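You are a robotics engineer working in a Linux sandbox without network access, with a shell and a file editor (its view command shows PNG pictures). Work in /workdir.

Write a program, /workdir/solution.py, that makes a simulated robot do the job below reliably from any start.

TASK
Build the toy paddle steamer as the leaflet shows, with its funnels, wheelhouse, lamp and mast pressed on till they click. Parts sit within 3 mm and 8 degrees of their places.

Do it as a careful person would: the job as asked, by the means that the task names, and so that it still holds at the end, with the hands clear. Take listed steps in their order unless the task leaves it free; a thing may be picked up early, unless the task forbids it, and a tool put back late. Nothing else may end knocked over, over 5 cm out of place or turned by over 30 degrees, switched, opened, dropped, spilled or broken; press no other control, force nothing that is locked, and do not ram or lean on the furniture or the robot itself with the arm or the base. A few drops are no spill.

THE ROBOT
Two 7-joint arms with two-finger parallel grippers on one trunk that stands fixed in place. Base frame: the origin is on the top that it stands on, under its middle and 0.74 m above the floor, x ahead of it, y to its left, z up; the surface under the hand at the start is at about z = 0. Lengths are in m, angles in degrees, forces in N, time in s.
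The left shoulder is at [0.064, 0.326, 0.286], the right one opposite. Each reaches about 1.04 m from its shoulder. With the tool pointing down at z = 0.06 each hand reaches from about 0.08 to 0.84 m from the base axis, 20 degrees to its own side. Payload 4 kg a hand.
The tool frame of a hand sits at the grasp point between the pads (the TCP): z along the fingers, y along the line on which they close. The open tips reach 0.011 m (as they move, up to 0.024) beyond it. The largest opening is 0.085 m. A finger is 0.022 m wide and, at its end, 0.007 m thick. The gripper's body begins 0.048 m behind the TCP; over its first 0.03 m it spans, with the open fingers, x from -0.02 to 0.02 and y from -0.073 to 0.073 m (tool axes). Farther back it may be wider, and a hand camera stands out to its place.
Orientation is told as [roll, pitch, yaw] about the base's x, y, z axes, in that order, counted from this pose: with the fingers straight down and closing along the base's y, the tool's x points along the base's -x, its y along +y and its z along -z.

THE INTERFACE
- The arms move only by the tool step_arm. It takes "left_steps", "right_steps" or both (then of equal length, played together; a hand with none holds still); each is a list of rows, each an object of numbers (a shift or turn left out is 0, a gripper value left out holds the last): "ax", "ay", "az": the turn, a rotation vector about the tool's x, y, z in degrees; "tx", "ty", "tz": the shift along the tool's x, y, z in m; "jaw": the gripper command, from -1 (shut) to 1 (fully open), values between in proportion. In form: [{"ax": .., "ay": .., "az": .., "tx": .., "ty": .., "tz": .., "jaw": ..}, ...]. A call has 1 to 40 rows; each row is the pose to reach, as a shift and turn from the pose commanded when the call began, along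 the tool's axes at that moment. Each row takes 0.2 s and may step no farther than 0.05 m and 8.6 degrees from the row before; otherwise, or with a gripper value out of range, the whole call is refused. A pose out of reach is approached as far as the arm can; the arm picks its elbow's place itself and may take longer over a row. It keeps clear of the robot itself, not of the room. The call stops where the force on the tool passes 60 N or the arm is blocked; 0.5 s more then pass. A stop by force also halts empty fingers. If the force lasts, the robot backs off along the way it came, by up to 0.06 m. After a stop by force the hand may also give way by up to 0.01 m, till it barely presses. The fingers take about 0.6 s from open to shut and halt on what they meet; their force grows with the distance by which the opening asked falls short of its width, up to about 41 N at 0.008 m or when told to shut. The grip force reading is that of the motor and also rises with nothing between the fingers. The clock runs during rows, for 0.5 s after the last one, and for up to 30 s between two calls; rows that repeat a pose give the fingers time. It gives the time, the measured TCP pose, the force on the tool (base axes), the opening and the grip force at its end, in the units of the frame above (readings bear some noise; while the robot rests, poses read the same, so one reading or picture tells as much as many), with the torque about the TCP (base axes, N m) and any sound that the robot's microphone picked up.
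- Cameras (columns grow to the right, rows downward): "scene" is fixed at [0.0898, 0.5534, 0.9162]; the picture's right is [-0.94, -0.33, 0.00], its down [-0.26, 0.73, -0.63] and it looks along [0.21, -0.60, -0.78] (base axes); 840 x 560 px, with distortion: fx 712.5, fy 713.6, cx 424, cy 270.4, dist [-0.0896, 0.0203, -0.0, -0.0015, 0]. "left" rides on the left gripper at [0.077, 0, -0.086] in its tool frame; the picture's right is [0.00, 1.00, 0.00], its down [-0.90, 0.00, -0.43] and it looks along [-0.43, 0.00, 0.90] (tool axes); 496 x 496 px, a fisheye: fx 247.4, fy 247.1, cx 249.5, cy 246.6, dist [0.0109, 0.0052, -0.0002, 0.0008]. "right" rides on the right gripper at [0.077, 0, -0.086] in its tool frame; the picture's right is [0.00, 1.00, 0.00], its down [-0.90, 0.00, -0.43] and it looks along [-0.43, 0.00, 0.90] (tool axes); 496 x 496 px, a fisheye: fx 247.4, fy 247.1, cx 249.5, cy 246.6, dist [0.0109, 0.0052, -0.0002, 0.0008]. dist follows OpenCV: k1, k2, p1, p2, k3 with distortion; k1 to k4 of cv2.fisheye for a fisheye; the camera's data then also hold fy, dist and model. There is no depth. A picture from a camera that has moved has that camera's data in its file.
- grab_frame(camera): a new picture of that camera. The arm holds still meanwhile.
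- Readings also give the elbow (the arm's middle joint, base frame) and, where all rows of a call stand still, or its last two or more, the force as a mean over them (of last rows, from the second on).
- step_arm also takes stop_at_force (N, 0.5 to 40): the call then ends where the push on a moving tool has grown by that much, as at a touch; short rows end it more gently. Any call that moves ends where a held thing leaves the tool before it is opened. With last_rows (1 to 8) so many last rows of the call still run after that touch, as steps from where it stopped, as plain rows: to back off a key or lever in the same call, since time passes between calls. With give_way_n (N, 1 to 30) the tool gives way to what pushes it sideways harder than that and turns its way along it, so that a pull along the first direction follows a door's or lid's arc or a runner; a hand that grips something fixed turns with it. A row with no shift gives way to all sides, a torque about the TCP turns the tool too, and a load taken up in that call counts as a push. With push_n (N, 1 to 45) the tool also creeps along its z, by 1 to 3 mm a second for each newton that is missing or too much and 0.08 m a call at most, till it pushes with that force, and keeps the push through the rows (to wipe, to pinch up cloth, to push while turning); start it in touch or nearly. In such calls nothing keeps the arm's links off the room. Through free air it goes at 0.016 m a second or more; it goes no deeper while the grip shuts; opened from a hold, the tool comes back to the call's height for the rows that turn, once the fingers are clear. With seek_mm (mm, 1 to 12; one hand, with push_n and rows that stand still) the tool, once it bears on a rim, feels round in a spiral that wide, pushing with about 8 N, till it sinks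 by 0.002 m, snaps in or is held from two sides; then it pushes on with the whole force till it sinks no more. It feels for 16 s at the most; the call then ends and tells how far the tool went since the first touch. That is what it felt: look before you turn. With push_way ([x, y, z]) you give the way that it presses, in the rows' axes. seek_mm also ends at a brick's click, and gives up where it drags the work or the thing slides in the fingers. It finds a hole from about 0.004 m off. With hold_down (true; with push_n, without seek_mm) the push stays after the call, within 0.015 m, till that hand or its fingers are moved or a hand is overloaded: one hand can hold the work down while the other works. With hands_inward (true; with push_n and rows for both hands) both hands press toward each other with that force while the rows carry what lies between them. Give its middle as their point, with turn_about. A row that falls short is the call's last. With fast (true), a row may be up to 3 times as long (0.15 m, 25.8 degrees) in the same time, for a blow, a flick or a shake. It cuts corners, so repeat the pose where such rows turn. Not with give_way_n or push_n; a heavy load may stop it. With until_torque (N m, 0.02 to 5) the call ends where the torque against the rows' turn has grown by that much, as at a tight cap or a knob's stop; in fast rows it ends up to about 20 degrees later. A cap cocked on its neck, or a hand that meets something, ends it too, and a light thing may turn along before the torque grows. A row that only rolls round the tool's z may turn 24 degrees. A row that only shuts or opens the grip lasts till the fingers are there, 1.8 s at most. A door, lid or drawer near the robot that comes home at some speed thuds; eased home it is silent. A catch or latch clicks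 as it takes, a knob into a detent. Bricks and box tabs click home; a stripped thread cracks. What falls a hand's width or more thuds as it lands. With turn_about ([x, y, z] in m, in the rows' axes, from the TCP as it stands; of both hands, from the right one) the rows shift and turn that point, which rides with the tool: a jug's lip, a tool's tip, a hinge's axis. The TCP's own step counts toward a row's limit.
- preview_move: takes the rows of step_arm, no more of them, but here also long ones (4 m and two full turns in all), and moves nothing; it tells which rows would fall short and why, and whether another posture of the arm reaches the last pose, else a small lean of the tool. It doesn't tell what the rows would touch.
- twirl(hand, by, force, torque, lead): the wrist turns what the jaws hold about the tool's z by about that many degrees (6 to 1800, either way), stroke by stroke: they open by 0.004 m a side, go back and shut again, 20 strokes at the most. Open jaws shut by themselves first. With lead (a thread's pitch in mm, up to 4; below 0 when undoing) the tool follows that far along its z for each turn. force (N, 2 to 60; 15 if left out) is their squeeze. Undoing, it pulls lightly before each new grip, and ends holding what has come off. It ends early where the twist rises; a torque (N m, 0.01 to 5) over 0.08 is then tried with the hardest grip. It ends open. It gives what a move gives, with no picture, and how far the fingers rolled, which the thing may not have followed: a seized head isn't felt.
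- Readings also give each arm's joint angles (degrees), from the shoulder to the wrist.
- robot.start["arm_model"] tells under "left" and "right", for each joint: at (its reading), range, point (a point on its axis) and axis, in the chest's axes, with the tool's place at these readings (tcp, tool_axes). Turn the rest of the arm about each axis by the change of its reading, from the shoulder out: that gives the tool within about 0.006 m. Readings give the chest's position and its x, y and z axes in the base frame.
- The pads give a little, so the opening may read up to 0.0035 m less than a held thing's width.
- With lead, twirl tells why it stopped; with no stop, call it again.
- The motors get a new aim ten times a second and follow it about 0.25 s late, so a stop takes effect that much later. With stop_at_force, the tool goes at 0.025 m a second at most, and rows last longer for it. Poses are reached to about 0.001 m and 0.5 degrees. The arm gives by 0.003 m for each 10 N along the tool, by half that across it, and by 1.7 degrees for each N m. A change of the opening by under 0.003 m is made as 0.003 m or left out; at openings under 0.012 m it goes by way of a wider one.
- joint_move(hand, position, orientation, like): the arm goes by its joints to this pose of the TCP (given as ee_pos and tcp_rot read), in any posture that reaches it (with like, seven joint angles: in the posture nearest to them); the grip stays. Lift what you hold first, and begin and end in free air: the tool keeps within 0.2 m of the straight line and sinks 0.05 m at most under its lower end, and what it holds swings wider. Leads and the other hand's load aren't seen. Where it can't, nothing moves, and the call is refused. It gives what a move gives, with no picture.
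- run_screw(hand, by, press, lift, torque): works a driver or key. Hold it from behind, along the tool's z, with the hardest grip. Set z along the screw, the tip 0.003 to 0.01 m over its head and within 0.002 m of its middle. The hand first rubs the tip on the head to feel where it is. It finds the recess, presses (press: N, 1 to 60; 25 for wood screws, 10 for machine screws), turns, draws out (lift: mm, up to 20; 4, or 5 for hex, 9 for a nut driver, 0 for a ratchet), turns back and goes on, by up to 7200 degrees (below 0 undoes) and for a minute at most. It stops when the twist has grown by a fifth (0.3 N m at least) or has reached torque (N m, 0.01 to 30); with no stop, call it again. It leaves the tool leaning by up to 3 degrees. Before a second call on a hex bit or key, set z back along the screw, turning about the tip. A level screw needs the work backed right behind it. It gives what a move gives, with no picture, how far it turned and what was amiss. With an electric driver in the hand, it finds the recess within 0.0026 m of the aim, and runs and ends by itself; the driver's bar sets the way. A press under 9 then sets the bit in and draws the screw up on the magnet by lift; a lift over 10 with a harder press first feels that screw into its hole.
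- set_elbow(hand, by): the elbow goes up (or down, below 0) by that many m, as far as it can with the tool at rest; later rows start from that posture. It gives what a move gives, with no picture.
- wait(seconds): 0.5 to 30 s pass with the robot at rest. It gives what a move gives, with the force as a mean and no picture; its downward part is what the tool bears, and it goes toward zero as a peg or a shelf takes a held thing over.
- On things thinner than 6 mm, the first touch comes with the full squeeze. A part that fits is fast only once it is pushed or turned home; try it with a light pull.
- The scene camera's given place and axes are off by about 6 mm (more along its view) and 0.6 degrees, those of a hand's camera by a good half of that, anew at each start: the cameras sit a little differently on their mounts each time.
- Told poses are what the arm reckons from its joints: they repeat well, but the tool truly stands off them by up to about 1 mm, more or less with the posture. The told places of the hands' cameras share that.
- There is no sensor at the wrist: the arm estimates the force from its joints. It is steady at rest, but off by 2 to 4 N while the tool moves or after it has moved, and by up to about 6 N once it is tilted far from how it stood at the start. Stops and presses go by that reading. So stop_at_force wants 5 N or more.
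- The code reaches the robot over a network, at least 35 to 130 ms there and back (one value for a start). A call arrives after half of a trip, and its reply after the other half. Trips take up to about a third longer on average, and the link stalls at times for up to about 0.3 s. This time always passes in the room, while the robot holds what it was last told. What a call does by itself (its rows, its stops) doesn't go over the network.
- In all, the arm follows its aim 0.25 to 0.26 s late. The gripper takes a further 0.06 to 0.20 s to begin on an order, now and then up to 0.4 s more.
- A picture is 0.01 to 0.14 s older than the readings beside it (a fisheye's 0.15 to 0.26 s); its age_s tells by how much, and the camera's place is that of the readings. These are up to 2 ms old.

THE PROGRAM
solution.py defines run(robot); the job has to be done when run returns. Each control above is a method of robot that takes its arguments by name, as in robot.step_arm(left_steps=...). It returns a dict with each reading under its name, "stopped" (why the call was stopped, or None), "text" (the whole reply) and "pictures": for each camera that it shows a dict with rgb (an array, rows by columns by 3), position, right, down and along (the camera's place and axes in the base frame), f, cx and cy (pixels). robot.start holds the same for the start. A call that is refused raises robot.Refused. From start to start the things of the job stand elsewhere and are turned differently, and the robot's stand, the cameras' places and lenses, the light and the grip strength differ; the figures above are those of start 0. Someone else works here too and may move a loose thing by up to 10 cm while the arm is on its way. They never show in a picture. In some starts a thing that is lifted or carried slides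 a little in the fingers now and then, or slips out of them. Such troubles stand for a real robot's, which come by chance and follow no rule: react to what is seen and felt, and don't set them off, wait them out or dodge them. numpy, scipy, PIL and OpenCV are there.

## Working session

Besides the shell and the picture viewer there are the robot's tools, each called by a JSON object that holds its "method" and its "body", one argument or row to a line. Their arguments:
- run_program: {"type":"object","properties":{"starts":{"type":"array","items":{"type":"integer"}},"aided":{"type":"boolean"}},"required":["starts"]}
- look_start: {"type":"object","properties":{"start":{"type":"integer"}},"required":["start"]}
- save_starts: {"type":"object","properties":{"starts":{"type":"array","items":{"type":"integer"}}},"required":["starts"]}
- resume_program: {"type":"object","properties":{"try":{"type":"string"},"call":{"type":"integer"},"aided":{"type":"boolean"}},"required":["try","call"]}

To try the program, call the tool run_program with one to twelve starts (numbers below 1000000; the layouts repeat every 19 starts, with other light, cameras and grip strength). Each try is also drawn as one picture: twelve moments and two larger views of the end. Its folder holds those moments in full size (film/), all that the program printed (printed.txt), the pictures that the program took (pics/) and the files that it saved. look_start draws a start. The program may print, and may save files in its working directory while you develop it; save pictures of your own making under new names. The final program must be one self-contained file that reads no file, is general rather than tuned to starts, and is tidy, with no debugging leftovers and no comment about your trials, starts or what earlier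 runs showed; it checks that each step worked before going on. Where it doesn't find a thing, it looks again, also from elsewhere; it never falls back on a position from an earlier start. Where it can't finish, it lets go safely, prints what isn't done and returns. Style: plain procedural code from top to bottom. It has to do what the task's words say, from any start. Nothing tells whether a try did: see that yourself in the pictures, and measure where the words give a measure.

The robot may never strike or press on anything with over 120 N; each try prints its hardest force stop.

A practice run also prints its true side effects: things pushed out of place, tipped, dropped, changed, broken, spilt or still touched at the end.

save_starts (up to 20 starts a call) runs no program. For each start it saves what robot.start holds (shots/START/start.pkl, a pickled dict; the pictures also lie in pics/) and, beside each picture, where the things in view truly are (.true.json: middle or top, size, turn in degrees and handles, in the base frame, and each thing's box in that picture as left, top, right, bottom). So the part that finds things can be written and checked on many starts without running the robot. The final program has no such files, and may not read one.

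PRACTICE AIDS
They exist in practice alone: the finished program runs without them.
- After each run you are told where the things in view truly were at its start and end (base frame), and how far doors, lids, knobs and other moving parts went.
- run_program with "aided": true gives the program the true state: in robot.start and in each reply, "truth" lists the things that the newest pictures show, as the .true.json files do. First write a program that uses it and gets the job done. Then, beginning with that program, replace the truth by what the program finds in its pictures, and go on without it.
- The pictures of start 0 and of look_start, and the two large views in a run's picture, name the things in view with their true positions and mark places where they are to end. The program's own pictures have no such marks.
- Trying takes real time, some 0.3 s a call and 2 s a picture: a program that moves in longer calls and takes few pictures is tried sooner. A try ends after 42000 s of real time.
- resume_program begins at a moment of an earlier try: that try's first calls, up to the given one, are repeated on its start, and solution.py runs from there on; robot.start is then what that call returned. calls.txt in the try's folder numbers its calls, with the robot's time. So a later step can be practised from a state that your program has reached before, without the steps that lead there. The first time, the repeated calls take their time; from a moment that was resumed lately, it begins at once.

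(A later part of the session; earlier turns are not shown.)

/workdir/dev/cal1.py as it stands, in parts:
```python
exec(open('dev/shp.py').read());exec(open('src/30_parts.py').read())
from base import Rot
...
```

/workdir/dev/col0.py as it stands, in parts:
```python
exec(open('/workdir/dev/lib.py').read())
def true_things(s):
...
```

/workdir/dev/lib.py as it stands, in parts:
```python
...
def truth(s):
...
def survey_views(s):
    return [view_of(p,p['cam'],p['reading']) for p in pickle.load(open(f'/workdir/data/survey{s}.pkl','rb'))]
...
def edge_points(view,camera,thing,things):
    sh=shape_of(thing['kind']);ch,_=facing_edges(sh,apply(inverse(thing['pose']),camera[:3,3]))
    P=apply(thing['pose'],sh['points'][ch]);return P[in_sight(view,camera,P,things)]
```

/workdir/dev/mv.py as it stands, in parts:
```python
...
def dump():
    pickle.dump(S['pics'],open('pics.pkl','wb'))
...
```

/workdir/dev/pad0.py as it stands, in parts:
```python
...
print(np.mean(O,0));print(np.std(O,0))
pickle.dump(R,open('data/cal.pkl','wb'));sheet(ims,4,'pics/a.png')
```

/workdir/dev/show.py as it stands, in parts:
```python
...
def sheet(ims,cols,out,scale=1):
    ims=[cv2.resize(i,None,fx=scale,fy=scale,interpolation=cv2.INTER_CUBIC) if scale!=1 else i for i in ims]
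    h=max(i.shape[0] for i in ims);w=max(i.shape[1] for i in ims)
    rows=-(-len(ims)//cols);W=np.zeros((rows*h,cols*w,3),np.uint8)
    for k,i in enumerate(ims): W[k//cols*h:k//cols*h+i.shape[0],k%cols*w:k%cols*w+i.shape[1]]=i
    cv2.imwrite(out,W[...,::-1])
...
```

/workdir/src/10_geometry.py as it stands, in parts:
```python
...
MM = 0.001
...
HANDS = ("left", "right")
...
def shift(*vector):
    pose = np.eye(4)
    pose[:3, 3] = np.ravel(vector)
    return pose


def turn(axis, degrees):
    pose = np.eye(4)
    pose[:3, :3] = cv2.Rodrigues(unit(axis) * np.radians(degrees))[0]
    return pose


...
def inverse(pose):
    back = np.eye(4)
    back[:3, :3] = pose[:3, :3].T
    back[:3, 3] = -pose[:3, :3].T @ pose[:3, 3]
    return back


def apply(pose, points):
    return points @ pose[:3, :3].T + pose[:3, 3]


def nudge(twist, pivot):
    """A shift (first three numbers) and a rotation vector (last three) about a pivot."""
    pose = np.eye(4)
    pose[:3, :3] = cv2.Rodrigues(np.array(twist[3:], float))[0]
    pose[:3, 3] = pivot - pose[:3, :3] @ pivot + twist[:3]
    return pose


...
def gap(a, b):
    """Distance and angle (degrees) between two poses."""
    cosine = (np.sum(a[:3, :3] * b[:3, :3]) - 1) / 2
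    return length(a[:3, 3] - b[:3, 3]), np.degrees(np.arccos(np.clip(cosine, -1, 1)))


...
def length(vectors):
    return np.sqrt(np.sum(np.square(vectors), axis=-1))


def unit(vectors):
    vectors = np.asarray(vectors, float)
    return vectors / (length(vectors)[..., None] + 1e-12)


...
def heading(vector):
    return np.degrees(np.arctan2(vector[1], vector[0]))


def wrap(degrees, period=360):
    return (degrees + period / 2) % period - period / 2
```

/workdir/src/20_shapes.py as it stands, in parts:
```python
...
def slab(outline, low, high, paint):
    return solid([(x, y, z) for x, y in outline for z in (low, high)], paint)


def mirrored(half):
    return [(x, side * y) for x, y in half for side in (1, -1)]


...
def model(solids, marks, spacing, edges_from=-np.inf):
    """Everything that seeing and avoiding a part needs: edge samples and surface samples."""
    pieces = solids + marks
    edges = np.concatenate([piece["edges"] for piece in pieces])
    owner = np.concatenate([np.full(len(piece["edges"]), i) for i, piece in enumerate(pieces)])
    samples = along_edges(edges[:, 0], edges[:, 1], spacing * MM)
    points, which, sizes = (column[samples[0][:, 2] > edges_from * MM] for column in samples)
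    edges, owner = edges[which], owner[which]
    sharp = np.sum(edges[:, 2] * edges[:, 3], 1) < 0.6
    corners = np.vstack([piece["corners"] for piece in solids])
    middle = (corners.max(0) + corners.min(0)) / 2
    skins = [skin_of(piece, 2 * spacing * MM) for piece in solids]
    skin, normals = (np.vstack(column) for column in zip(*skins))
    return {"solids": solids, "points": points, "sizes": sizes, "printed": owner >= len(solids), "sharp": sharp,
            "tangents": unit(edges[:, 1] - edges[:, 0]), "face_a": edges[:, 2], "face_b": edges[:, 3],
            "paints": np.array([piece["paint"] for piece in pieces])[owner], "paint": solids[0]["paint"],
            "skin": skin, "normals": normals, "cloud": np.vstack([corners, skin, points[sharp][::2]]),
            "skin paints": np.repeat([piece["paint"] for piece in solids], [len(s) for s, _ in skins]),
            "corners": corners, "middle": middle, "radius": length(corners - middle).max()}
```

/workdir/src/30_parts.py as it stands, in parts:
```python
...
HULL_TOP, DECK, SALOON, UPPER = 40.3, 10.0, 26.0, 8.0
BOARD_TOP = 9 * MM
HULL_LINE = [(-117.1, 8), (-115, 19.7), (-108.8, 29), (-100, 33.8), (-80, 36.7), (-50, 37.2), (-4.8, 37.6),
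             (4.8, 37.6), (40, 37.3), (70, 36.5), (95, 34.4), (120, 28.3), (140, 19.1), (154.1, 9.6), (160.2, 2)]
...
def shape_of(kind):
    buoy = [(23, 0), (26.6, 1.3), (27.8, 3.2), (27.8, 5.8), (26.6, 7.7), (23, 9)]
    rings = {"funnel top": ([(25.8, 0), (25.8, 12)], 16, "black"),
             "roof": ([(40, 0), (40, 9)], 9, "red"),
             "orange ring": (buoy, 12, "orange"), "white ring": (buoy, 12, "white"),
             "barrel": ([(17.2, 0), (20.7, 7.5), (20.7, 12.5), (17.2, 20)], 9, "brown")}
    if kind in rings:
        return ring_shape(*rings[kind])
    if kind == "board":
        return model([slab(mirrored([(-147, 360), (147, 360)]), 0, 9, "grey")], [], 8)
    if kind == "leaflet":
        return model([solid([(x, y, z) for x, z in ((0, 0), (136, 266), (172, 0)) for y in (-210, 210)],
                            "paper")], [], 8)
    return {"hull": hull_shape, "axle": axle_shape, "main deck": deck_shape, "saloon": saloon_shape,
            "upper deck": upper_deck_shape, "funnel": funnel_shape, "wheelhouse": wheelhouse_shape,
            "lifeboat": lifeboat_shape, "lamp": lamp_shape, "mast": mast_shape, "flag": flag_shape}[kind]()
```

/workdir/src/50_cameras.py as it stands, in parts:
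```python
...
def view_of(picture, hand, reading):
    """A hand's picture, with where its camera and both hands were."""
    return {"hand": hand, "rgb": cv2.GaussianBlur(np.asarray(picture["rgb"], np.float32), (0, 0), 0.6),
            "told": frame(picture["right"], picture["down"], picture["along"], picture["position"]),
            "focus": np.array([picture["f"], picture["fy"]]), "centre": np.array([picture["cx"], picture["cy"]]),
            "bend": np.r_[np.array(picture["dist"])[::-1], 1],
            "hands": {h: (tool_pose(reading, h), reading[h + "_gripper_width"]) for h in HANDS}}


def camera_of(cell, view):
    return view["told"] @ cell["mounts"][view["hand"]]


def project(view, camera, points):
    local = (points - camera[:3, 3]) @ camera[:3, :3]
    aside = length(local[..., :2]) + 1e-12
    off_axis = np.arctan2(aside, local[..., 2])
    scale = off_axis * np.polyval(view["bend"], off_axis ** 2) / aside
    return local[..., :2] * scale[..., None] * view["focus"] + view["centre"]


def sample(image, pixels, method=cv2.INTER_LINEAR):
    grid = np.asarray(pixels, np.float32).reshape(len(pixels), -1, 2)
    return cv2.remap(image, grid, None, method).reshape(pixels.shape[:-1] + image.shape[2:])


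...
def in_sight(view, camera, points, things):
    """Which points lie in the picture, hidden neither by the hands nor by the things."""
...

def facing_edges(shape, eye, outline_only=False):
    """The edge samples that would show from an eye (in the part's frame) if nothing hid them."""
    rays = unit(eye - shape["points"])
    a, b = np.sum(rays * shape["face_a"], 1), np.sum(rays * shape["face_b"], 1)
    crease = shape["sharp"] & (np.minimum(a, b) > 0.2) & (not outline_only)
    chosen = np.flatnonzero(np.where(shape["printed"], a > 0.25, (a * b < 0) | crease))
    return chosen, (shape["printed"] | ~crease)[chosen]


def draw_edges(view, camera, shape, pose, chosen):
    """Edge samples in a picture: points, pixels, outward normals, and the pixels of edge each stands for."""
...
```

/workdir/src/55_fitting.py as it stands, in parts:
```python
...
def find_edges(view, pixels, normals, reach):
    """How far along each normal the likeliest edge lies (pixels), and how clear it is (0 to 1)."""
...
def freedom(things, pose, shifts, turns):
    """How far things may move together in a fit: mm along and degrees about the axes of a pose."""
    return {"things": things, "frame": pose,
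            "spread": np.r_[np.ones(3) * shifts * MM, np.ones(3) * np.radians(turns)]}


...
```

View /workdir/pics/a.png

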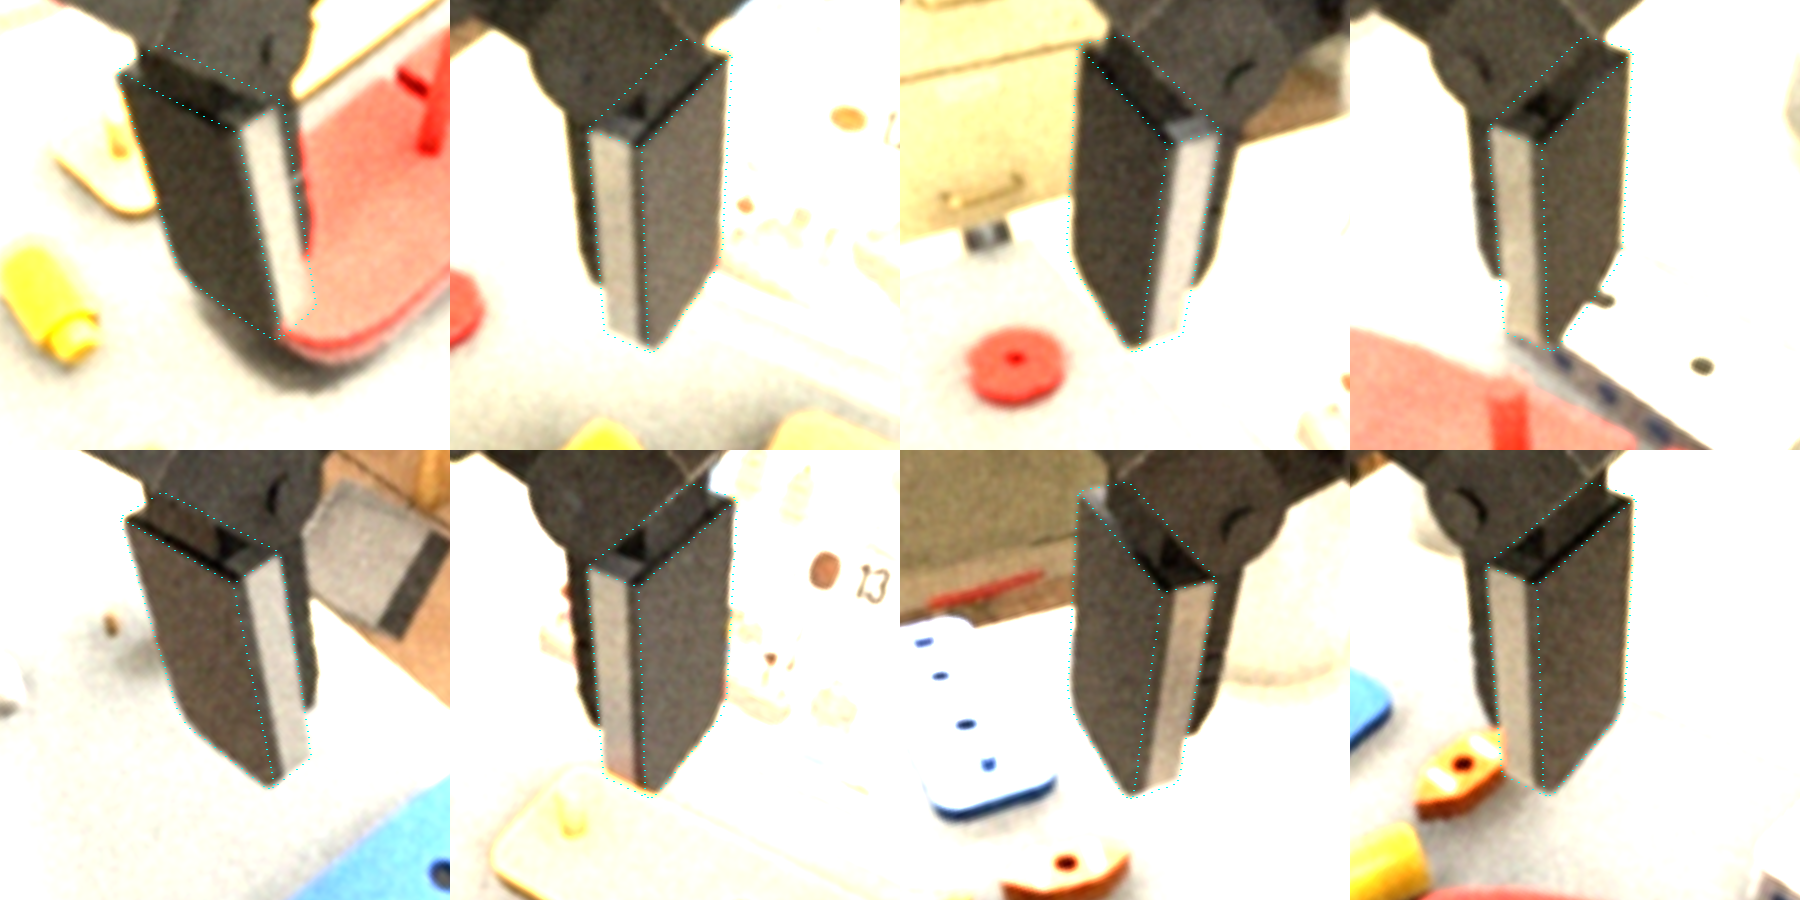

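```bash
cd /workdir; cat > dev/col1.py <<'E'
exec(open('/workdir/dev/lib.py').read())
R=pickle.load(open('data/cal.pkl','rb'));S={};rng=np.random.default_rng(0)
for s in range(19):
    cell,bx=R[s];V=survey_views(s);things=cell['things'];T=truth(s)
    def floor(n,x0,x1,y,z):
        P=np.c_[rng.uniform(x0,x1,n),rng.uniform(-y-.02,y-.02,n),np.full(n,z)]
        return P[cKDTree([t['centre'] for t in T]).query(P)[0]>.04]
    B=floor(1500,bx-.13,bx+.13,.34,.009);Tb=np.vstack([floor(200,.1,bx-.16,.22,0),floor(200,bx+.16,bx+.3,.36,0)]);Tb=Tb[(Tb[:,0]<.3)|(abs(Tb[:,1])>.27)]
    def get(v,P):
        c=camera_of(cell,v);P=P[in_sight(v,c,P,things)]
        return sample(v['rgb'],project(v,c,P)) if len(P) else np.zeros((0,3))
    grey={h:np.median(np.vstack([get(v,B) for v in V if v['hand']==h]),0) for h in HANDS}
    print(s,grey['left'],grey['right'],np.array([np.median(get(v,B)[:,1]) for v in V]).round())
    for v in V:
        g=grey[v['hand']];c=camera_of(cell,v)
        S.setdefault('board',[]).append(get(v,B[:200])/g);S.setdefault('table',[]).append(get(v,Tb)/g)
        for t in things:
            sh=shape_of(t['kind'])
            if length(t['pose'][:3,3]-c[:3,3])>.42: continue
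            P=apply(t['pose'],sh['skin'][sh['skin paints']==sh['paint']]);N=sh['normals'][sh['skin paints']==sh['paint']]@t['pose'][:3,:3].T
            P=P[np.sum(N*unit(c[:3,3]-P),1)>rng.uniform(0,1,len(P))];P=P[rng.permutation(len(P))[:150]]
            E=edge_points(v,c,t,[t])
            if len(E)<5 or not len(P): continue
            P=P[cKDTree(project(v,c,E)).query(project(v,c,P))[0]>1.2]
            if len(P): S.setdefault(t['kind'],[]).append(get(v,P)/g)
S={k:np.vstack(v) for k,v in S.items()};pickle.dump(S,open('data/col.pkl','wb'))
E
cat > dev/col2.py <<'E'
exec(open('/workdir/dev/lib.py').read())
S=pickle.load(open('data/col.pkl','rb'));ims=[]
for k,v in S.items():
    hsv=cv2.cvtColor(v[None].astype('f'),cv2.COLOR_RGB2HSV)[0];hsv[:,0]=wrap(hsv[:,0]-100)+100
    print(f'{k:12s}',len(v),*[np.percentile(hsv[:,i],[3,15,50,85,97]) for i in range(3)])
    im=np.zeros((300,300,3),np.uint8)+20;q=v[np.random.permutation(len(v))[:3000]]
    hs=cv2.cvtColor(q[None].astype('f'),cv2.COLOR_RGB2HSV)[0]
    for c,(h,s,val) in zip(q,hs): im[int(np.clip(299-val*100,0,299)),int(s*299)]=np.clip(c/c.max()*255,0,255)
    cv2.putText(im,k,(3,14),0,.5,(255,255,255));im[:,-1]=255;im[-1]=255;ims.append(im)
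sheet(ims,7,'pics/a.png')
E
OMP_NUM_THREADS=1 python3 dev/col1.py; python3 dev/col2.py
```

```text
0 [102.36  98.81  89.56] [104.08 101.36  92.17] [110. 112.  99. 104.  97.  97. 104.  89.  95.  96. 103. 102.]
1 [111.36  95.92  82.8 ] [111.93 109.34 103.66] [102. 135. 100. 114.  90.  97.  95.  82.  99. 107. 114. 113.]
2 [102.78  99.24  91.11] [111.6  106.53  96.99] [103. 139. 107. 114.  93.  92. 110.  89.  99. 109. 113. 106.]
3 [123.01 124.64 116.85] [112.32 114.09 105.09] [152. 126. 134. 119. 128. 110. 124. 113. 118. 114. 120. 110.]
4 [111.44 111.73 100.31] [112.77 112.21 103.8 ] [137. 116. 107. 115. 106. 105. 118. 108. 111. 112. 105. 115.]
5 [100.05  95.43  83.85] [102.55  97.55  88.56] [116. 117.  99. 112.  95.  93.  96.  84.  98.  97. 100.  92.]
6 [106.   107.04  98.38] [100.73  96.58  88.69] [124. 115. 115.  95.  97.  91. 116.  97.  99.  98. 105.  95.]
7 [104.48  99.97  88.9 ] [106.93 102.56  92.22] [119. 120. 107. 104.  96. 100. 100.  93.  99. 103. 107. 100.]
8 [103.05  99.21  86.88] [128.77 118.6  105.07] [132. 132. 109. 133.  88. 116.  97.  95. 100. 120. 123. 110.]
9 [113.26 109.52  99.98] [81.89 85.44 83.41] [121.  96. 119.  96.  99.  78. 101. 101. 115.  86.  85.  78.]
10 [119.92 116.29 104.  ] [110.96 107.81  98.32] [135. 120. 120. 122. 108. 103. 110. 113. 117. 102. 108. 109.]
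11 [113.42 105.95  92.35] [102.28  97.2   86.52] [132. 120. 120. 103. 106.  92. 105.  94. 106. 100.  93.  91.]
12 [101.61  99.6   89.74] [105.06 104.1   97.21] [118. 132. 101. 116.  96. 102. 108.  96.  90. 101. 107. 101.]
13 [111.52  98.82  85.71] [105.14 101.68  93.59] [120. 114. 105. 110.  95.  92.  98.  93. 100. 105. 102.  99.]
14 [131.52 124.85 112.73] [115.1  112.13 101.47] [131. 116. 131. 119. 121. 106. 112. 113. 133. 107. 110. 122.]
15 [96.93 91.51 82.98] [92.96 93.25 85.59] [101. 112.  95. 106.  93. 100. 101.  84.  87.  92.  85.  86.]
16 [104.84 103.55  95.85] [103.49 104.04  94.38] [116. 117. 109. 112.  97.  96. 101.  95. 108. 105. 109.  99.]
17 [115.67 114.93 108.09] [112.88 111.49 104.74] [150. 137. 119. 128. 125. 104. 114. 101. 115. 120. 108. 104.]
18 [111.35 107.01  97.66] [112.93 110.89 100.62] [110. 122. 109. 128.  94. 103. 118. 106.  96. 106. 114. 111.]
board        20106 [-16.23  37.96 198.89 222.06 249.49] [0.01 0.01 0.03 0.08 0.26] [0.56 0.82 1.02 1.22 1.39]
table        25376 [37.39 39.09 40.93 43.08 45.07] [0.1  0.13 0.16 0.19 0.21] [1.42 1.57 1.7  1.82 1.94]
axle         7302 [39.97 42.25 44.11 45.82 47.28] [0.54 0.67 0.8  0.95 0.99] [0.52 0.73 1.   1.38 1.66]
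funnel top   4639 [-30.51  19.96  39.78 163.44 247.03] [0.01 0.03 0.08 0.2  0.34] [0.07 0.15 0.41 0.72 0.97]
funnel       21281 [41.45 43.41 45.33 46.45 47.5 ] [0.53 0.65 0.76 0.82 0.85] [0.72 1.17 1.69 2.02 2.21]
wheelhouse   7790 [ -0.18  34.77  58.63 221.1  241.89] [0.01 0.02 0.05 0.25 0.64] [0.64 0.96 1.54 2.03 2.26]
lamp         3928 [107.99 121.96 127.83 131.82 135.74] [0.21 0.39 0.46 0.51 0.54] [0.57 0.8  1.1  1.35 1.51]
upper deck   8292 [217.39 218.2  219.3  220.79 222.91] [0.34 0.42 0.6  0.66 0.69] [0.63 1.36 1.63 1.85 2.11]
white ring   8407 [-25.69  21.64  36.54 216.98 251.21] [0.   0.01 0.04 0.11 0.68] [0.43 0.91 1.79 2.16 2.37]
barrel       1317 [15.99 21.58 24.25 27.03 29.79] [0.28 0.37 0.51 0.61 0.86] [0.22 0.37 0.58 1.02 1.26]
flag         988 [ 73.48  95.02 122.21 132.07 140.75] [0.18 0.27 0.4  0.53 0.77] [0.28 0.36 0.5  0.8  1.24]
mast         3723 [ 25.82  35.04  39.56  52.06 223.44] [0.01 0.04 0.1  0.14 0.16] [0.6  0.96 1.22 1.46 1.66]
saloon       19767 [-20.29  27.13  39.35 181.18 250.48] [0.   0.01 0.04 0.08 0.17] [0.42 1.56 2.08 2.23 2.41]
roof         6716 [1.53 2.73 3.42 4.37 6.35] [0.33 0.59 0.72 0.76 0.78] [0.59 1.11 1.48 1.72 2.04]
orange ring  7412 [15.74 20.57 22.26 23.51 24.2 ] [0.21 0.58 0.71 0.78 0.82] [0.52 0.94 1.7  1.98 2.17]
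hull         18880 [-0.64  1.82  3.12  4.09  5.47] [0.38 0.56 0.67 0.73 0.76] [0.73 1.1  1.53 1.78 1.92]
lifeboat     8925 [15.08 19.17 21.25 22.62 23.97] [0.15 0.45 0.63 0.79 0.94] [0.46 0.65 1.8  2.13 2.35]
main deck    16122 [35.02 35.95 36.77 37.47 38.07] [0.42 0.45 0.48 0.5  0.52] [0.97 1.34 1.72 1.92 2.03]
```

```bash
cd /workdir; python3 - <<'E'
s=open('src/30_parts.py').read()
s=s.replace('''BOARD_TOP = 9 * MM
''','''BOARD = (147, 360, 9)
''').replace('''model([slab(mirrored([(-147, 360), (147, 360)]), 0, 9, "grey")], [], 8)''','''model([slab(mirrored([(-BOARD[0], BOARD[1]), BOARD[:2]]), 0, BOARD[2], "grey")], [], 6)''')
s+='''ROUND = ("funnel", "funnel top", "roof", "lamp", "orange ring", "white ring", "barrel", "mast")
REVERSIBLE = ("funnel top", "roof", "orange ring", "white ring", "barrel")
TWO_ENDED = ("axle", "saloon", "lifeboat", "board")


@lru_cache(maxsize=None)
def symmetries(kind):
    """The moves, in its own frame, that leave a part looking the same."""
    spins = [turn(Z, a) for a in range(0, 360, 15 if kind in ROUND else 180 if kind in TWO_ENDED else 360)]
    if kind == "axle":
        return [spin @ turn(Y, a) for spin in spins for a in range(0, 360, 15)]
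    flip = shift(2 * shape_of(kind)["middle"]) @ turn(X, 180)
    return spins + [spin @ flip for spin in spins if kind in REVERSIBLE]


'''
open('src/30_parts.py','w').write(s)
E
cat > src/60_finding.py <<'E'
# ---------------------------------------------------------------- finding things

# Hue, its tolerance, and the ranges of saturation and of brightness (the grey board is 1).
PAINTS = {"red": (2, 8, 0.33, 2, 0.4, 9), "orange": (21, 6, 0.45, 2, 0.6, 9), "brown": (22, 8, 0.3, 2, 0, 1.2),
          "tan": (36, 3, 0.4, 0.7, 0.6, 9), "yellow": (47, 5, 0.55, 2, 0.5, 9), "green": (125, 35, 0.25, 2, 0.2, 9),
          "blue": (220, 12, 0.33, 2, 0.4, 9), "grey": (0, 180, 0, 0.08, 0.7, 1.3)}
CELL = 3 * MM
WORKSPACE = np.array([[0.0, -0.5], [0.72, 0.5]])


def within(values, low, high, softness):
    return np.clip(np.minimum(values - low, high - values) / softness + 1, 0, 1)


def likeness(cell, view, paint):
    """How much each pixel looks like a paint, from 0 to 1."""
    if "hsv" not in view:
        hue, tint, bright = cv2.split(cv2.cvtColor(view["rgb"] / cell["greys"][view["hand"]], cv2.COLOR_RGB2HSV))
        ground = cv2.medianBlur(np.clip(bright * 80, 1, 255).astype(np.uint8), 75) / np.float32(80)
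        view["hsv"] = hue, tint, bright, bright / ground
    hue, tint, bright, contrast = view["hsv"]
    if paint == "black":
        return within(tint * bright, 0, 0.12, 0.08) * within(np.minimum(contrast, bright + 0.15), 0, 0.6, 0.25)
    if paint == "white":
        return np.maximum(within(tint, 0, 0.07, 0.05) * within(bright, 1.65, 9, 0.3),
                          within(tint, 0, 0.12, 0.06) * within(contrast, 1.3, 9, 0.22))
    middle, tolerance, *ranges = PAINTS[paint]
    return (within(wrap(hue - middle), -tolerance, tolerance, 3) * within(tint, *ranges[:2], 0.1)
            * within(bright, *ranges[2:], 0.2))


def the(cell, kind):
    return next((thing for thing in cell["things"] if thing["kind"] == kind), None)


def floor_under(cell, points, margin=0.0):
    """The height of the board or the table under each point."""
    if not cell["board"]:
        return np.zeros(points.shape[:-1])
    local = abs(apply(inverse(cell["board"]["pose"]), points)) - margin
    return BOARD[2] * MM * ((local[..., 0] < BOARD[0] * MM) & (local[..., 1] < BOARD[1] * MM))


def settle(cell, kind, pose, level=0.0):
    """Where a part comes to rest from a pose, tipping over the board's edge if it has to."""
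    shape = shape_of(kind)
    body = np.vstack([shape["corners"], shape["skin"][::1 + len(shape["skin"]) // 400]])
    centre = apply(pose, shape["skin"].mean(0))
    tips = np.radians([size * turn(Z, a)[:3, 0] for size in (12, 5, 1.5) for a in range(0, 360, 30)] + [0 * Z])
    turns = Rotation.from_rotvec(-tips).as_matrix()
    for _ in range(12):
        points = (apply(pose, body) - centre) @ turns + centre
        lifts = (np.maximum(floor_under(cell, points), level) - points[..., 2]).max(1)
        best = np.argmin(lifts + 0.5 * MM * length(tips))
        pose, centre = nudge(np.r_[lifts[best] * Z, tips[best]], centre) @ pose, centre + lifts[best] * Z
        if not tips[best].any():
            break
    return pose


@lru_cache(maxsize=None)
def attitudes(kind):
    """The ways a part can lie: the attitude, the yaw after which it repeats, and how unusual it is."""
    period = 1 if kind in ROUND else 180 if kind in TWO_ENDED else 360
    ways = [(np.eye(4), period, 0)]
    if kind not in REVERSIBLE + ("hull", "board", "axle", "saloon", "mast", "wheelhouse", "lamp"):
        ways.append((turn(X, 180), period, 0.04))
    if kind in ("funnel", "wheelhouse", "lamp", "barrel", "mast", "funnel top"):
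        ways.append((turn(Y, -90), 180 if kind in REVERSIBLE else 360, 0.04 * (kind in REVERSIBLE)))
    if kind in ("saloon", "wheelhouse", "lifeboat", "flag"):
        ways.append((turn(X, 90), 360, 0.04))
    return ways


@lru_cache(maxsize=None)
def templates(kind):
    """For each attitude and yaw: the pose, the height that shows, a footprint to match, and its handicap."""
    shape, found = shape_of(kind), []
    half = int(shape["radius"] / CELL) + 4
    for attitude, period, handicap in attitudes(kind):
        heights = apply(attitude, shape["skin"])[:, 2]
        height = np.average(heights - heights.min(), weights=apply(attitude, shape["normals"])[:, 2].clip(0))
        for yaw in np.arange(0, period, np.clip(round(0.4 / shape["radius"]), 3, 20)):
            pose = turn(Z, yaw) @ attitude @ shift(-shape["middle"])
            inside = np.zeros((2 * half + 1, 2 * half + 1), np.float32)
            for piece in shape["solids"]:
                if piece["paint"] == shape["paint"]:
                    corners = apply(pose, piece["corners"])[:, 1::-1] / CELL
                    corners -= 0.4 * unit(corners - corners.mean(0))
                    cv2.fillConvexPoly(inside, cv2.convexHull(((corners + half) * 16).astype(np.int32)), 1, 8, 4)
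            rim = cv2.dilate(inside, np.ones((7, 7))) - cv2.dilate(inside, np.ones((3, 3)))
            found.append((pose, height, inside / inside.sum() - 0.7 * rim / rim.sum(), handicap))
    return found


def guesses(cell, views, kind, area, level):
    """The poses in an area at which a part's footprint matches its paint best, seen from above."""
    xs, ys = (np.arange(low, high, CELL) for low, high in area.T)
    ground = np.stack(np.meshgrid(xs, ys, [0.0], indexing="ij"), -1)[:, :, 0]
    ground[..., 2] = np.maximum(floor_under(cell, ground), level)
    coarse, sights = ground[1::3, 1::3] + 12 * MM * Z, []
    for view in views:
        camera = camera_of(cell, view)
        seen = in_sight(view, camera, coarse.reshape(-1, 3), cell["things"]).reshape(coarse.shape[:2])
        weight = cv2.resize(seen * (0.3 / length(coarse - camera[:3, 3])) ** 2, (len(ys), len(xs)))
        sights.append((view, camera, weight, likeness(cell, view, shape_of(kind)["paint"])))
    total = sum(weight for _, _, weight, _ in sights) + 0.3
    plans = {height: sum(weight * sample(image, project(view, camera, ground + height * Z))
                         for view, camera, weight, image in sights) / total
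             for height in {template[1] for template in templates(kind)}}
    scores = np.array([cv2.filter2D(plans[height].astype(np.float32), -1, kernel, borderType=cv2.BORDER_CONSTANT)
                       - handicap for _, height, kernel, handicap in templates(kind)])
    found, best, near = [], scores.max(), max(4, int(0.6 * shape_of(kind)["radius"] / CELL))
    for _ in range(5):
        if scores.max() < max(0.08, 0.45 * best):
            break
        _, i, j = np.unravel_index(scores.argmax(), scores.shape)
        patch = np.s_[max(i - near, 0):i + near + 1, max(j - near, 0):j + near + 1]
        local, here = scores[(slice(None), *patch)].reshape(len(scores), -1), []
        for k in np.argsort(-local.max(1)):
            pose, _, _, handicap = templates(kind)[k]
            if local[k].max() > 0.65 * local.max() and all(gap(pose, other)[1] > 35 for other, _ in here):
                here.append((shift(ground[patch].reshape(-1, 3)[local[k].argmax()]) @ pose, handicap))
        found += here[:14]
        scores[(slice(None), *patch)] = 0
    return found


def resemblance(cell, views, thing):
    """How well the pictures bear out a thing's pose: about 0 for not at all, 1 for entirely."""
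    shape, blockers = shape_of(thing["kind"]), [thing] + [t for t in cell["things"] if t is not thing]
    marks, weights = [np.zeros(3)], [8]
    for view in views:
        camera = view["camera"] if "camera" in view else camera_of(cell, view)
        eye = apply(inverse(thing["pose"]), camera[:3, 3])
        chosen, outline = facing_edges(shape, eye)
        facing = np.sum(shape["normals"] * unit(eye - shape["skin"]), 1) * (shape["skin paints"] == shape["paint"])
        faces = np.flatnonzero(facing > 0.25)[::1 + len(facing) // 500]
        points = apply(thing["pose"], np.vstack([shape["points"][chosen], shape["skin"][faces]]))
        edges_seen, faces_seen = np.split(in_sight(view, camera, points, blockers), [len(chosen)])
        if edges_seen.sum() < 4 or not faces_seen.any():
            continue
        chosen, outline = chosen[edges_seen], outline[edges_seen]
        _, pixels, normals, sizes = draw_edges(view, camera, shape, thing["pose"], chosen)
        miss, clear = find_edges(view, pixels, normals, 2)
        image = likeness(cell, view, shape["paint"])
        inside = sample(image, project(view, camera, points[len(edges_seen):][faces_seen]))
        outside = sample(image, pixels + 2.5 * normals)
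        marks.append([np.average(clear * np.exp(-(miss / 0.9) ** 2), weights=sizes + 1e-6),
                      np.average(inside, weights=facing[faces][faces_seen]),
                      np.average(outside, weights=sizes * outline + 1e-6)])
        weights.append(sizes.sum())
    edges, inside, outside = thing["marks"] = np.average(marks, 0, weights)
    return 0.7 * edges + 0.5 * (min(inside, 0.75) - outside)


def resting_freedom(cell, thing, slack):
    """A part that lies flat can only slide and spin; one that is propped on something can tip too."""
    corners = apply(thing["pose"], shape_of(thing["kind"])["corners"])
    floors = np.r_[floor_under(cell, corners, 3 * MM), floor_under(cell, corners, -3 * MM)]
    flat = abs(floors - corners[:, 2].min()).max() < MM and abs(thing["pose"][2, :3]).max() > 0.9995
    pivot = shift(apply(thing["pose"], shape_of(thing["kind"])["middle"]))
    return freedom([thing], pivot, (slack, slack, 0.02 if flat else 2), (0.01, 0.01, 12) if flat else (8, 8, 12))


def best_views(cell, views, thing, count=3):
    shape = shape_of(thing["kind"])
    points = apply(thing["pose"], shape["skin"][::len(shape["skin"]) // 20])
    others = [other for other in cell["things"] if other is not thing]
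    cameras = [camera_of(cell, view) for view in views]
    worth = np.array([np.mean(in_sight(view, camera, points, others) / length(points - camera[:3, 3]))
                      for view, camera in zip(views, cameras)])
    return [views[i] for i in np.argsort(-worth)[:count] if worth[i] > 0.4 * worth.max()]


def search(cell, views, kind, area=WORKSPACE, level=0.0):
    """The likeliest place of a part that is not yet among the known things, with its score."""
    best = {"kind": kind, "score": 0}
    for pose, handicap in guesses(cell, views, kind, area, level):
        thing = {"kind": kind, "pose": settle(cell, kind, pose, level)}
        thing["views"] = best_views(cell, views, thing)
        reaches = (10, 6, 4) if shape_of(kind)["radius"] > 0.05 else (4, 3)
        fit(cell, thing["views"], [resting_freedom(cell, thing, 4)], reaches)
        fit(cell, thing["views"], [resting_freedom(cell, thing, 2)], (2.5, 2))
        thing["score"] = resemblance(cell, thing["views"], thing) - handicap
        cell.get("log", []).append(thing)
        best = max(best, thing, key=lambda found: found["score"])
    return best


E
python3 - <<'E'
s=open('/workdir/src/50_cameras.py').read()
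s=s.replace('def facing_edges(shape, eye, outline_only=False):','def facing_edges(shape, eye):').replace(' & (not outline_only)','')
s=s.replace('return chosen, (shape["printed"] | ~crease)[chosen]','return chosen, ~(shape["printed"] | crease)[chosen]')
s=s.replace('if nothing hid them."""','if nothing hid them,\n    and which of them are on the outline."""')
open('/workdir/src/50_cameras.py','w').write(s)
s=open('/workdir/src/60_finding.py').read()
s=s.replace('''def likeness(cell, view, paint):
    """How much each pixel looks like a paint, from 0 to 1."""
    if "hsv" not in view:
        hue, tint, bright = cv2.split(cv2.cvtColor(view["rgb"] / cell["greys"][view["hand"]], cv2.COLOR_RGB2HSV))
        ground = cv2.medianBlur(np.clip(bright * 80, 1, 255).astype(np.uint8), 75) / np.float32(80)
        view["hsv"] = hue, tint, bright, bright / ground
    hue, tint, bright, contrast = view["hsv"]
    if paint == "black":
        return within(tint * bright, 0, 0.12, 0.08) * within(np.minimum(contrast, bright + 0.15), 0, 0.6, 0.25)
    if paint == "white":
        return np.maximum(within(tint, 0, 0.07, 0.05) * within(bright, 1.65, 9, 0.3),
                          within(tint, 0, 0.12, 0.06) * within(contrast, 1.3, 9, 0.22))
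    middle, tolerance, *ranges = PAINTS[paint]
    return (within(wrap(hue - middle), -tolerance, tolerance, 3) * within(tint, *ranges[:2], 0.1)
            * within(bright, *ranges[2:], 0.2))
''','''def paint_map(balanced, paint):
    """How much each pixel looks like a paint, from 0 to 1."""
    hue, tint, bright = cv2.split(cv2.cvtColor(balanced, cv2.COLOR_RGB2HSV))
    if paint in PAINTS:
        middle, tolerance, *ranges = PAINTS[paint]
        return (within(wrap(hue - middle), -tolerance, tolerance, 3) * within(tint, *ranges[:2], 0.1)
                * within(bright, *ranges[2:], 0.2))
    contrast = bright * 80 / cv2.medianBlur(np.clip(bright * 80, 1, 255).astype(np.uint8), 75)
    if paint == "black":
        return within(tint * bright, 0, 0.12, 0.08) * within(np.minimum(contrast, bright + 0.15), 0, 0.6, 0.25)
    return np.maximum(within(tint, 0, 0.07, 0.05) * within(bright, 1.65, 9, 0.3),
                      within(tint, 0, 0.12, 0.06) * within(contrast, 1.3, 9, 0.22))


def likeness(cell, view, paint):
    if paint not in view["maps"]:
        view["maps"][paint] = paint_map(view["rgb"] / np.float32(cell["greys"][view["hand"]]), paint)
    return view["maps"][paint]
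''')
s+='''def balance_colours(cell, views):
    """Take each camera's grey from the dull middle tones under it, which are mostly the board's."""
    for hand in HANDS:
        colours = np.vstack([view["rgb"][80:290:3, 80:420:3].reshape(-1, 3) for view in views if view["hand"] == hand])
        grey = np.median(colours[colours.min(1) > 0.65 * colours.max(1)], 0)
        for _ in range(3):
            ratios = colours / grey
            grey = np.median(colours[(ratios.min(1) > 0.9 * ratios.max(1)) & (abs(ratios[:, 1] - 1) < 0.35)], 0)
        cell["greys"][hand] = grey


'''
open('/workdir/src/60_finding.py','w').write(s)
E
cat > dev/det0.py <<'E'
exec(open('/workdir/dev/lib.py').read())
ORDER=['hull','main deck','saloon','upper deck','axle','funnel','funnel','lifeboat','orange ring','wheelhouse','white ring','roof','lamp','flag','barrel','funnel top','funnel top','mast']
ims=[]
for s in map(int,sys.argv[1:]):
    t0=time.time();V=survey_views(s);T=truth(s)
    cell=dict(things=[],board=None,greys={},mounts={h:np.eye(4) for h in HANDS})
    balance_colours(cell,V[2:])
    b=cell['board']=search(cell,V,'board')
    if b['pose'][0,0]<0: b['pose']=b['pose']@turn(Z,180)
    print(s,cell['greys'],b['pose'][:3,3]*1e3,heading(b['pose'][:3,0]),b['score'],time.time()-t0)
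    for k in ORDER[:3]:
        t=search(cell,V[6:7]+V[8:9],k);cell['things'].append(t);print(k,t['pose'][:3,3]*1e3,t['score'])
    fit(cell,V,[resting_freedom(cell,t,5) for t in cell['things']],(12,8,5,3,2,2),True)
    fit(cell,V,[freedom([b],b['pose'],(5,5,.02),(.001,.001,2))],(8,4,2,2))
    L=dict(kind='leaflet',pose=b['pose']@shift(.188,.02,0));p0=L['pose']
    fit(cell,V,[freedom([L],L['pose'],(5,5,.02),(.001,.001,2))],(8,4,2,2))
    print(b['pose'][:3,3]*1e3,heading(b['pose'][:3,0]),(inverse(p0)@L['pose'])[:3,3]*1e3,time.time()-t0)
    for v in V[:4]:
        im=np.clip(v['rgb']*1.2,0,255).astype('uint8')
        for t in (b,L):
            for u in project(v,v['camera'],edge_points(v,v['camera'],t,cell['things']+[t])): im[int(u[1]+.5),int(u[0]+.5)]=(0,255,255)
        ims.append(im[:330])
sheet(ims[:6],2,'pics/a.png',1.9)
E
OMP_NUM_THREADS=1 python3 dev/det0.py 8 1 2 9
```

```text
Traceback (most recent call last):
  File "/workdir/dev/det0.py", line 8, in <module>
    b=cell['board']=search(cell,V,'board')
                    ~~~~~~^^^^^^^^^^^^^^^^
  File "/workdir/src/60_finding.py", line 182, in search
    for pose, handicap in guesses(cell, views, kind, area, level):
                          ~~~~~~~^^^^^^^^^^^^^^^^^^^^^^^^^^^^^^^^
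  File "/workdir/src/60_finding.py", line 109, in guesses
    sights.append((view, camera, weight, likeness(cell, view, shape_of(kind)["paint"])))
                                         ~~~~~~~~^^^^^^^^^^^^^^^^^^^^^^^^^^^^^^^^^^^^^
  File "/workdir/src/60_finding.py", line 30, in likeness
    if paint not in view["maps"]:
                    ~~~~^^^^^^^^
KeyError: 'maps'
```

View /workdir/pics/a.png

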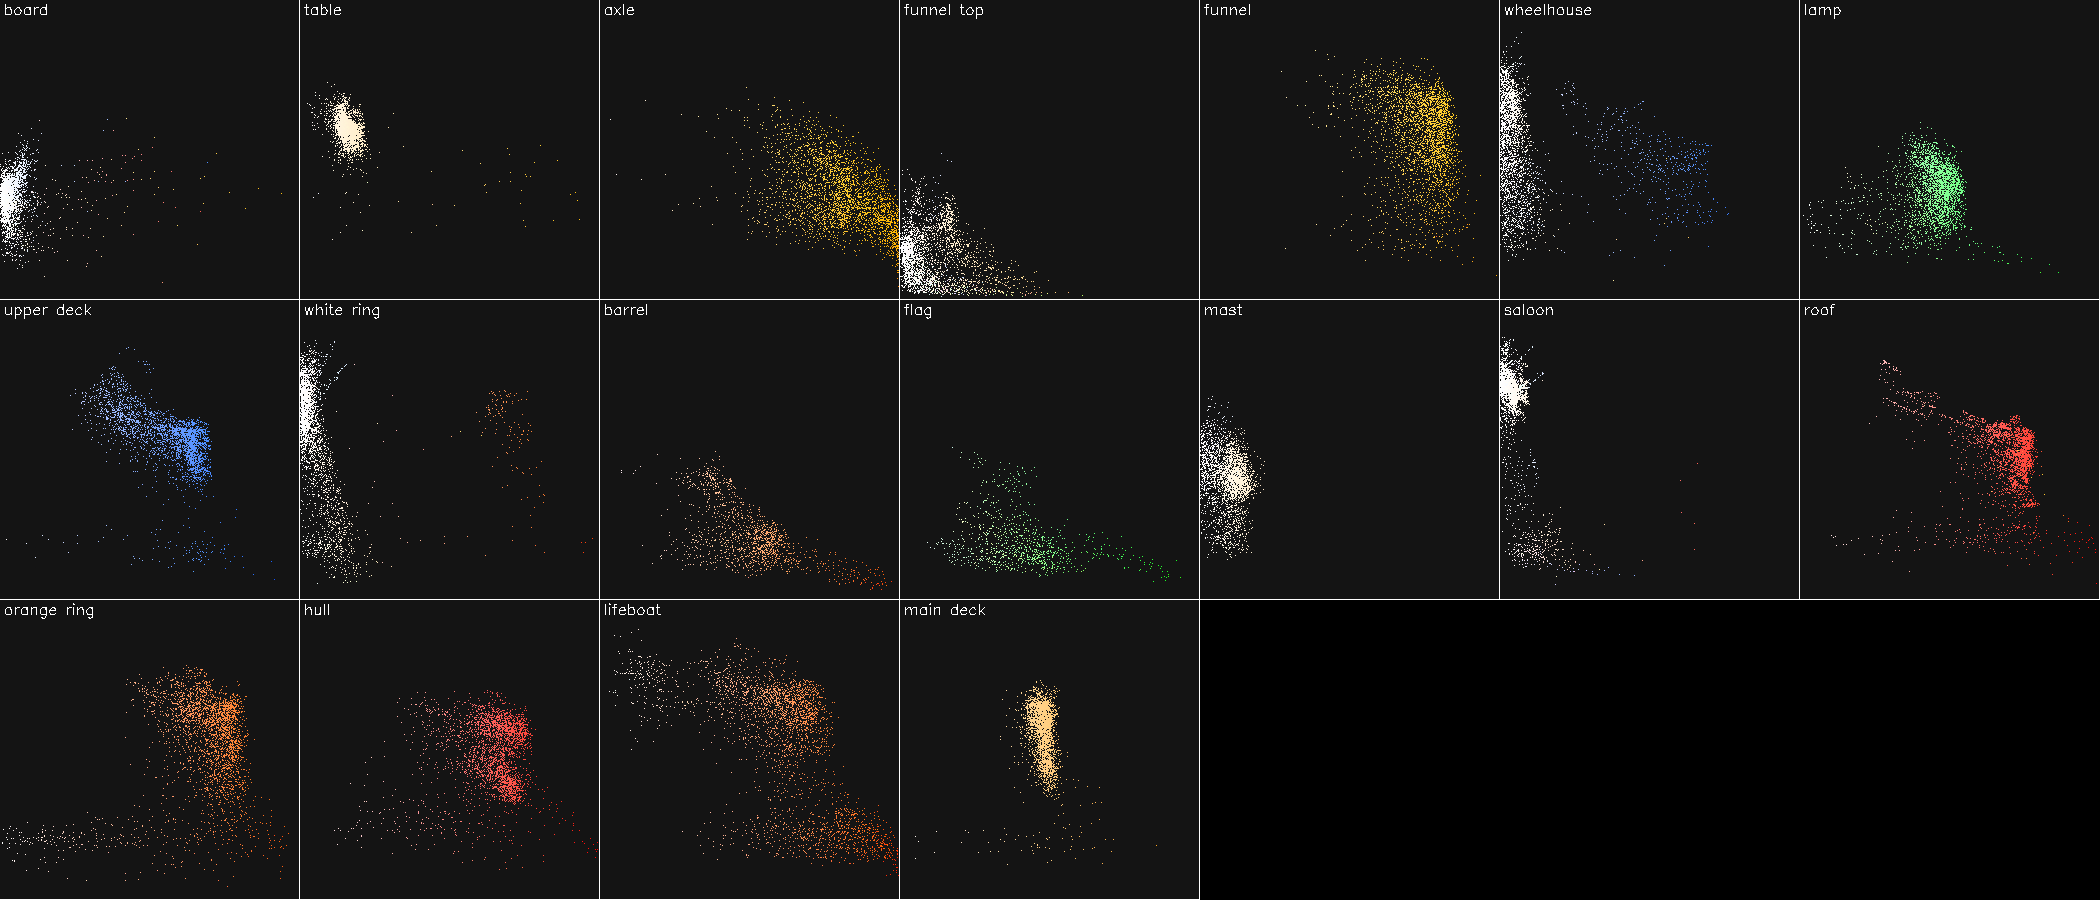

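```bash
cd /workdir; sed -i 's/"bend": np.r_\[np.array(picture\["dist"\])\[::-1\], 1\],/"bend": np.r_[np.array(picture["dist"])[::-1], 1], "maps": {},/' src/50_cameras.py; OMP_NUM_THREADS=1 python3 dev/det0.py 8 1 2 9
```

```text
8 {'left': array([99.54, 96.02, 84.43], dtype=float32), 'right': array([126.63, 118.15, 106.9 ], dtype=float32)} [305.57 -16.61  -0.  ] -0.35440786384269085 0.4590736286121794 2.533245086669922
hull [304.15   0.03   9.  ] 0.6055801774425591
main deck [404.23  -0.64   9.  ] 0.7526480176554696
saloon [199.32 -23.87   9.  ] 0.7971518861686975
[306.76 -20.09   0.  ] -0.11431351025128213 [-1.75 -3.39  0.  ] 11.546424865722656
1 {'left': array([104.65,  90.73,  78.92], dtype=float32), 'right': array([109.32, 107.67, 103.49], dtype=float32)} [360.45 -20.89   0.01] -0.015009467193588167 0.45360967670251906 2.6376302242279053
hull [358.95  32.61   9.  ] 0.3251644526102129
main deck [458.08  -0.14   9.  ] 0.60611324723012
saloon [246.52 -23.51   9.  ] 0.6790678578985044
[356.36 -19.41   0.01] -0.06441902189278402 [-4.95 -0.4  -0.  ] 10.668666362762451
2 {'left': array([100.29,  97.94,  90.41], dtype=float32), 'right': array([110.09, 106.35,  98.95], dtype=float32)} [308.27 225.62  -0.  ] -0.5908421112780173 0.47290971681286115 2.238501787185669
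hull [303.59  -4.12  13.3 ] 0.35015529970068315
main deck [397.04  -8.57  35.02] 0.5532929872184277
saloon [191.19  -8.79  32.  ] 0.532926266382153
[303.97 227.68   0.01] 0.40292245369351615 [-1.36 -1.23 -0.  ] 11.212526321411133
9 {'left': array([108.  , 104.82,  95.63], dtype=float32), 'right': array([79.97, 83.89, 80.75], dtype=float32)} [307.34 -18.48   0.  ] -0.10349274168516379 0.5014190727005404 2.3388149738311768
hull [303.97  -5.73   9.  ] 0.7901449784364778
main deck [404.46  -5.92   9.  ] 0.8703111677433453
saloon [203.52  16.37   9.  ] 0.9503339649269731
[307.   -20.16  -0.  ] -0.04588468528076798 [-3.99 -2.58 -0.  ] 10.824928760528564
```

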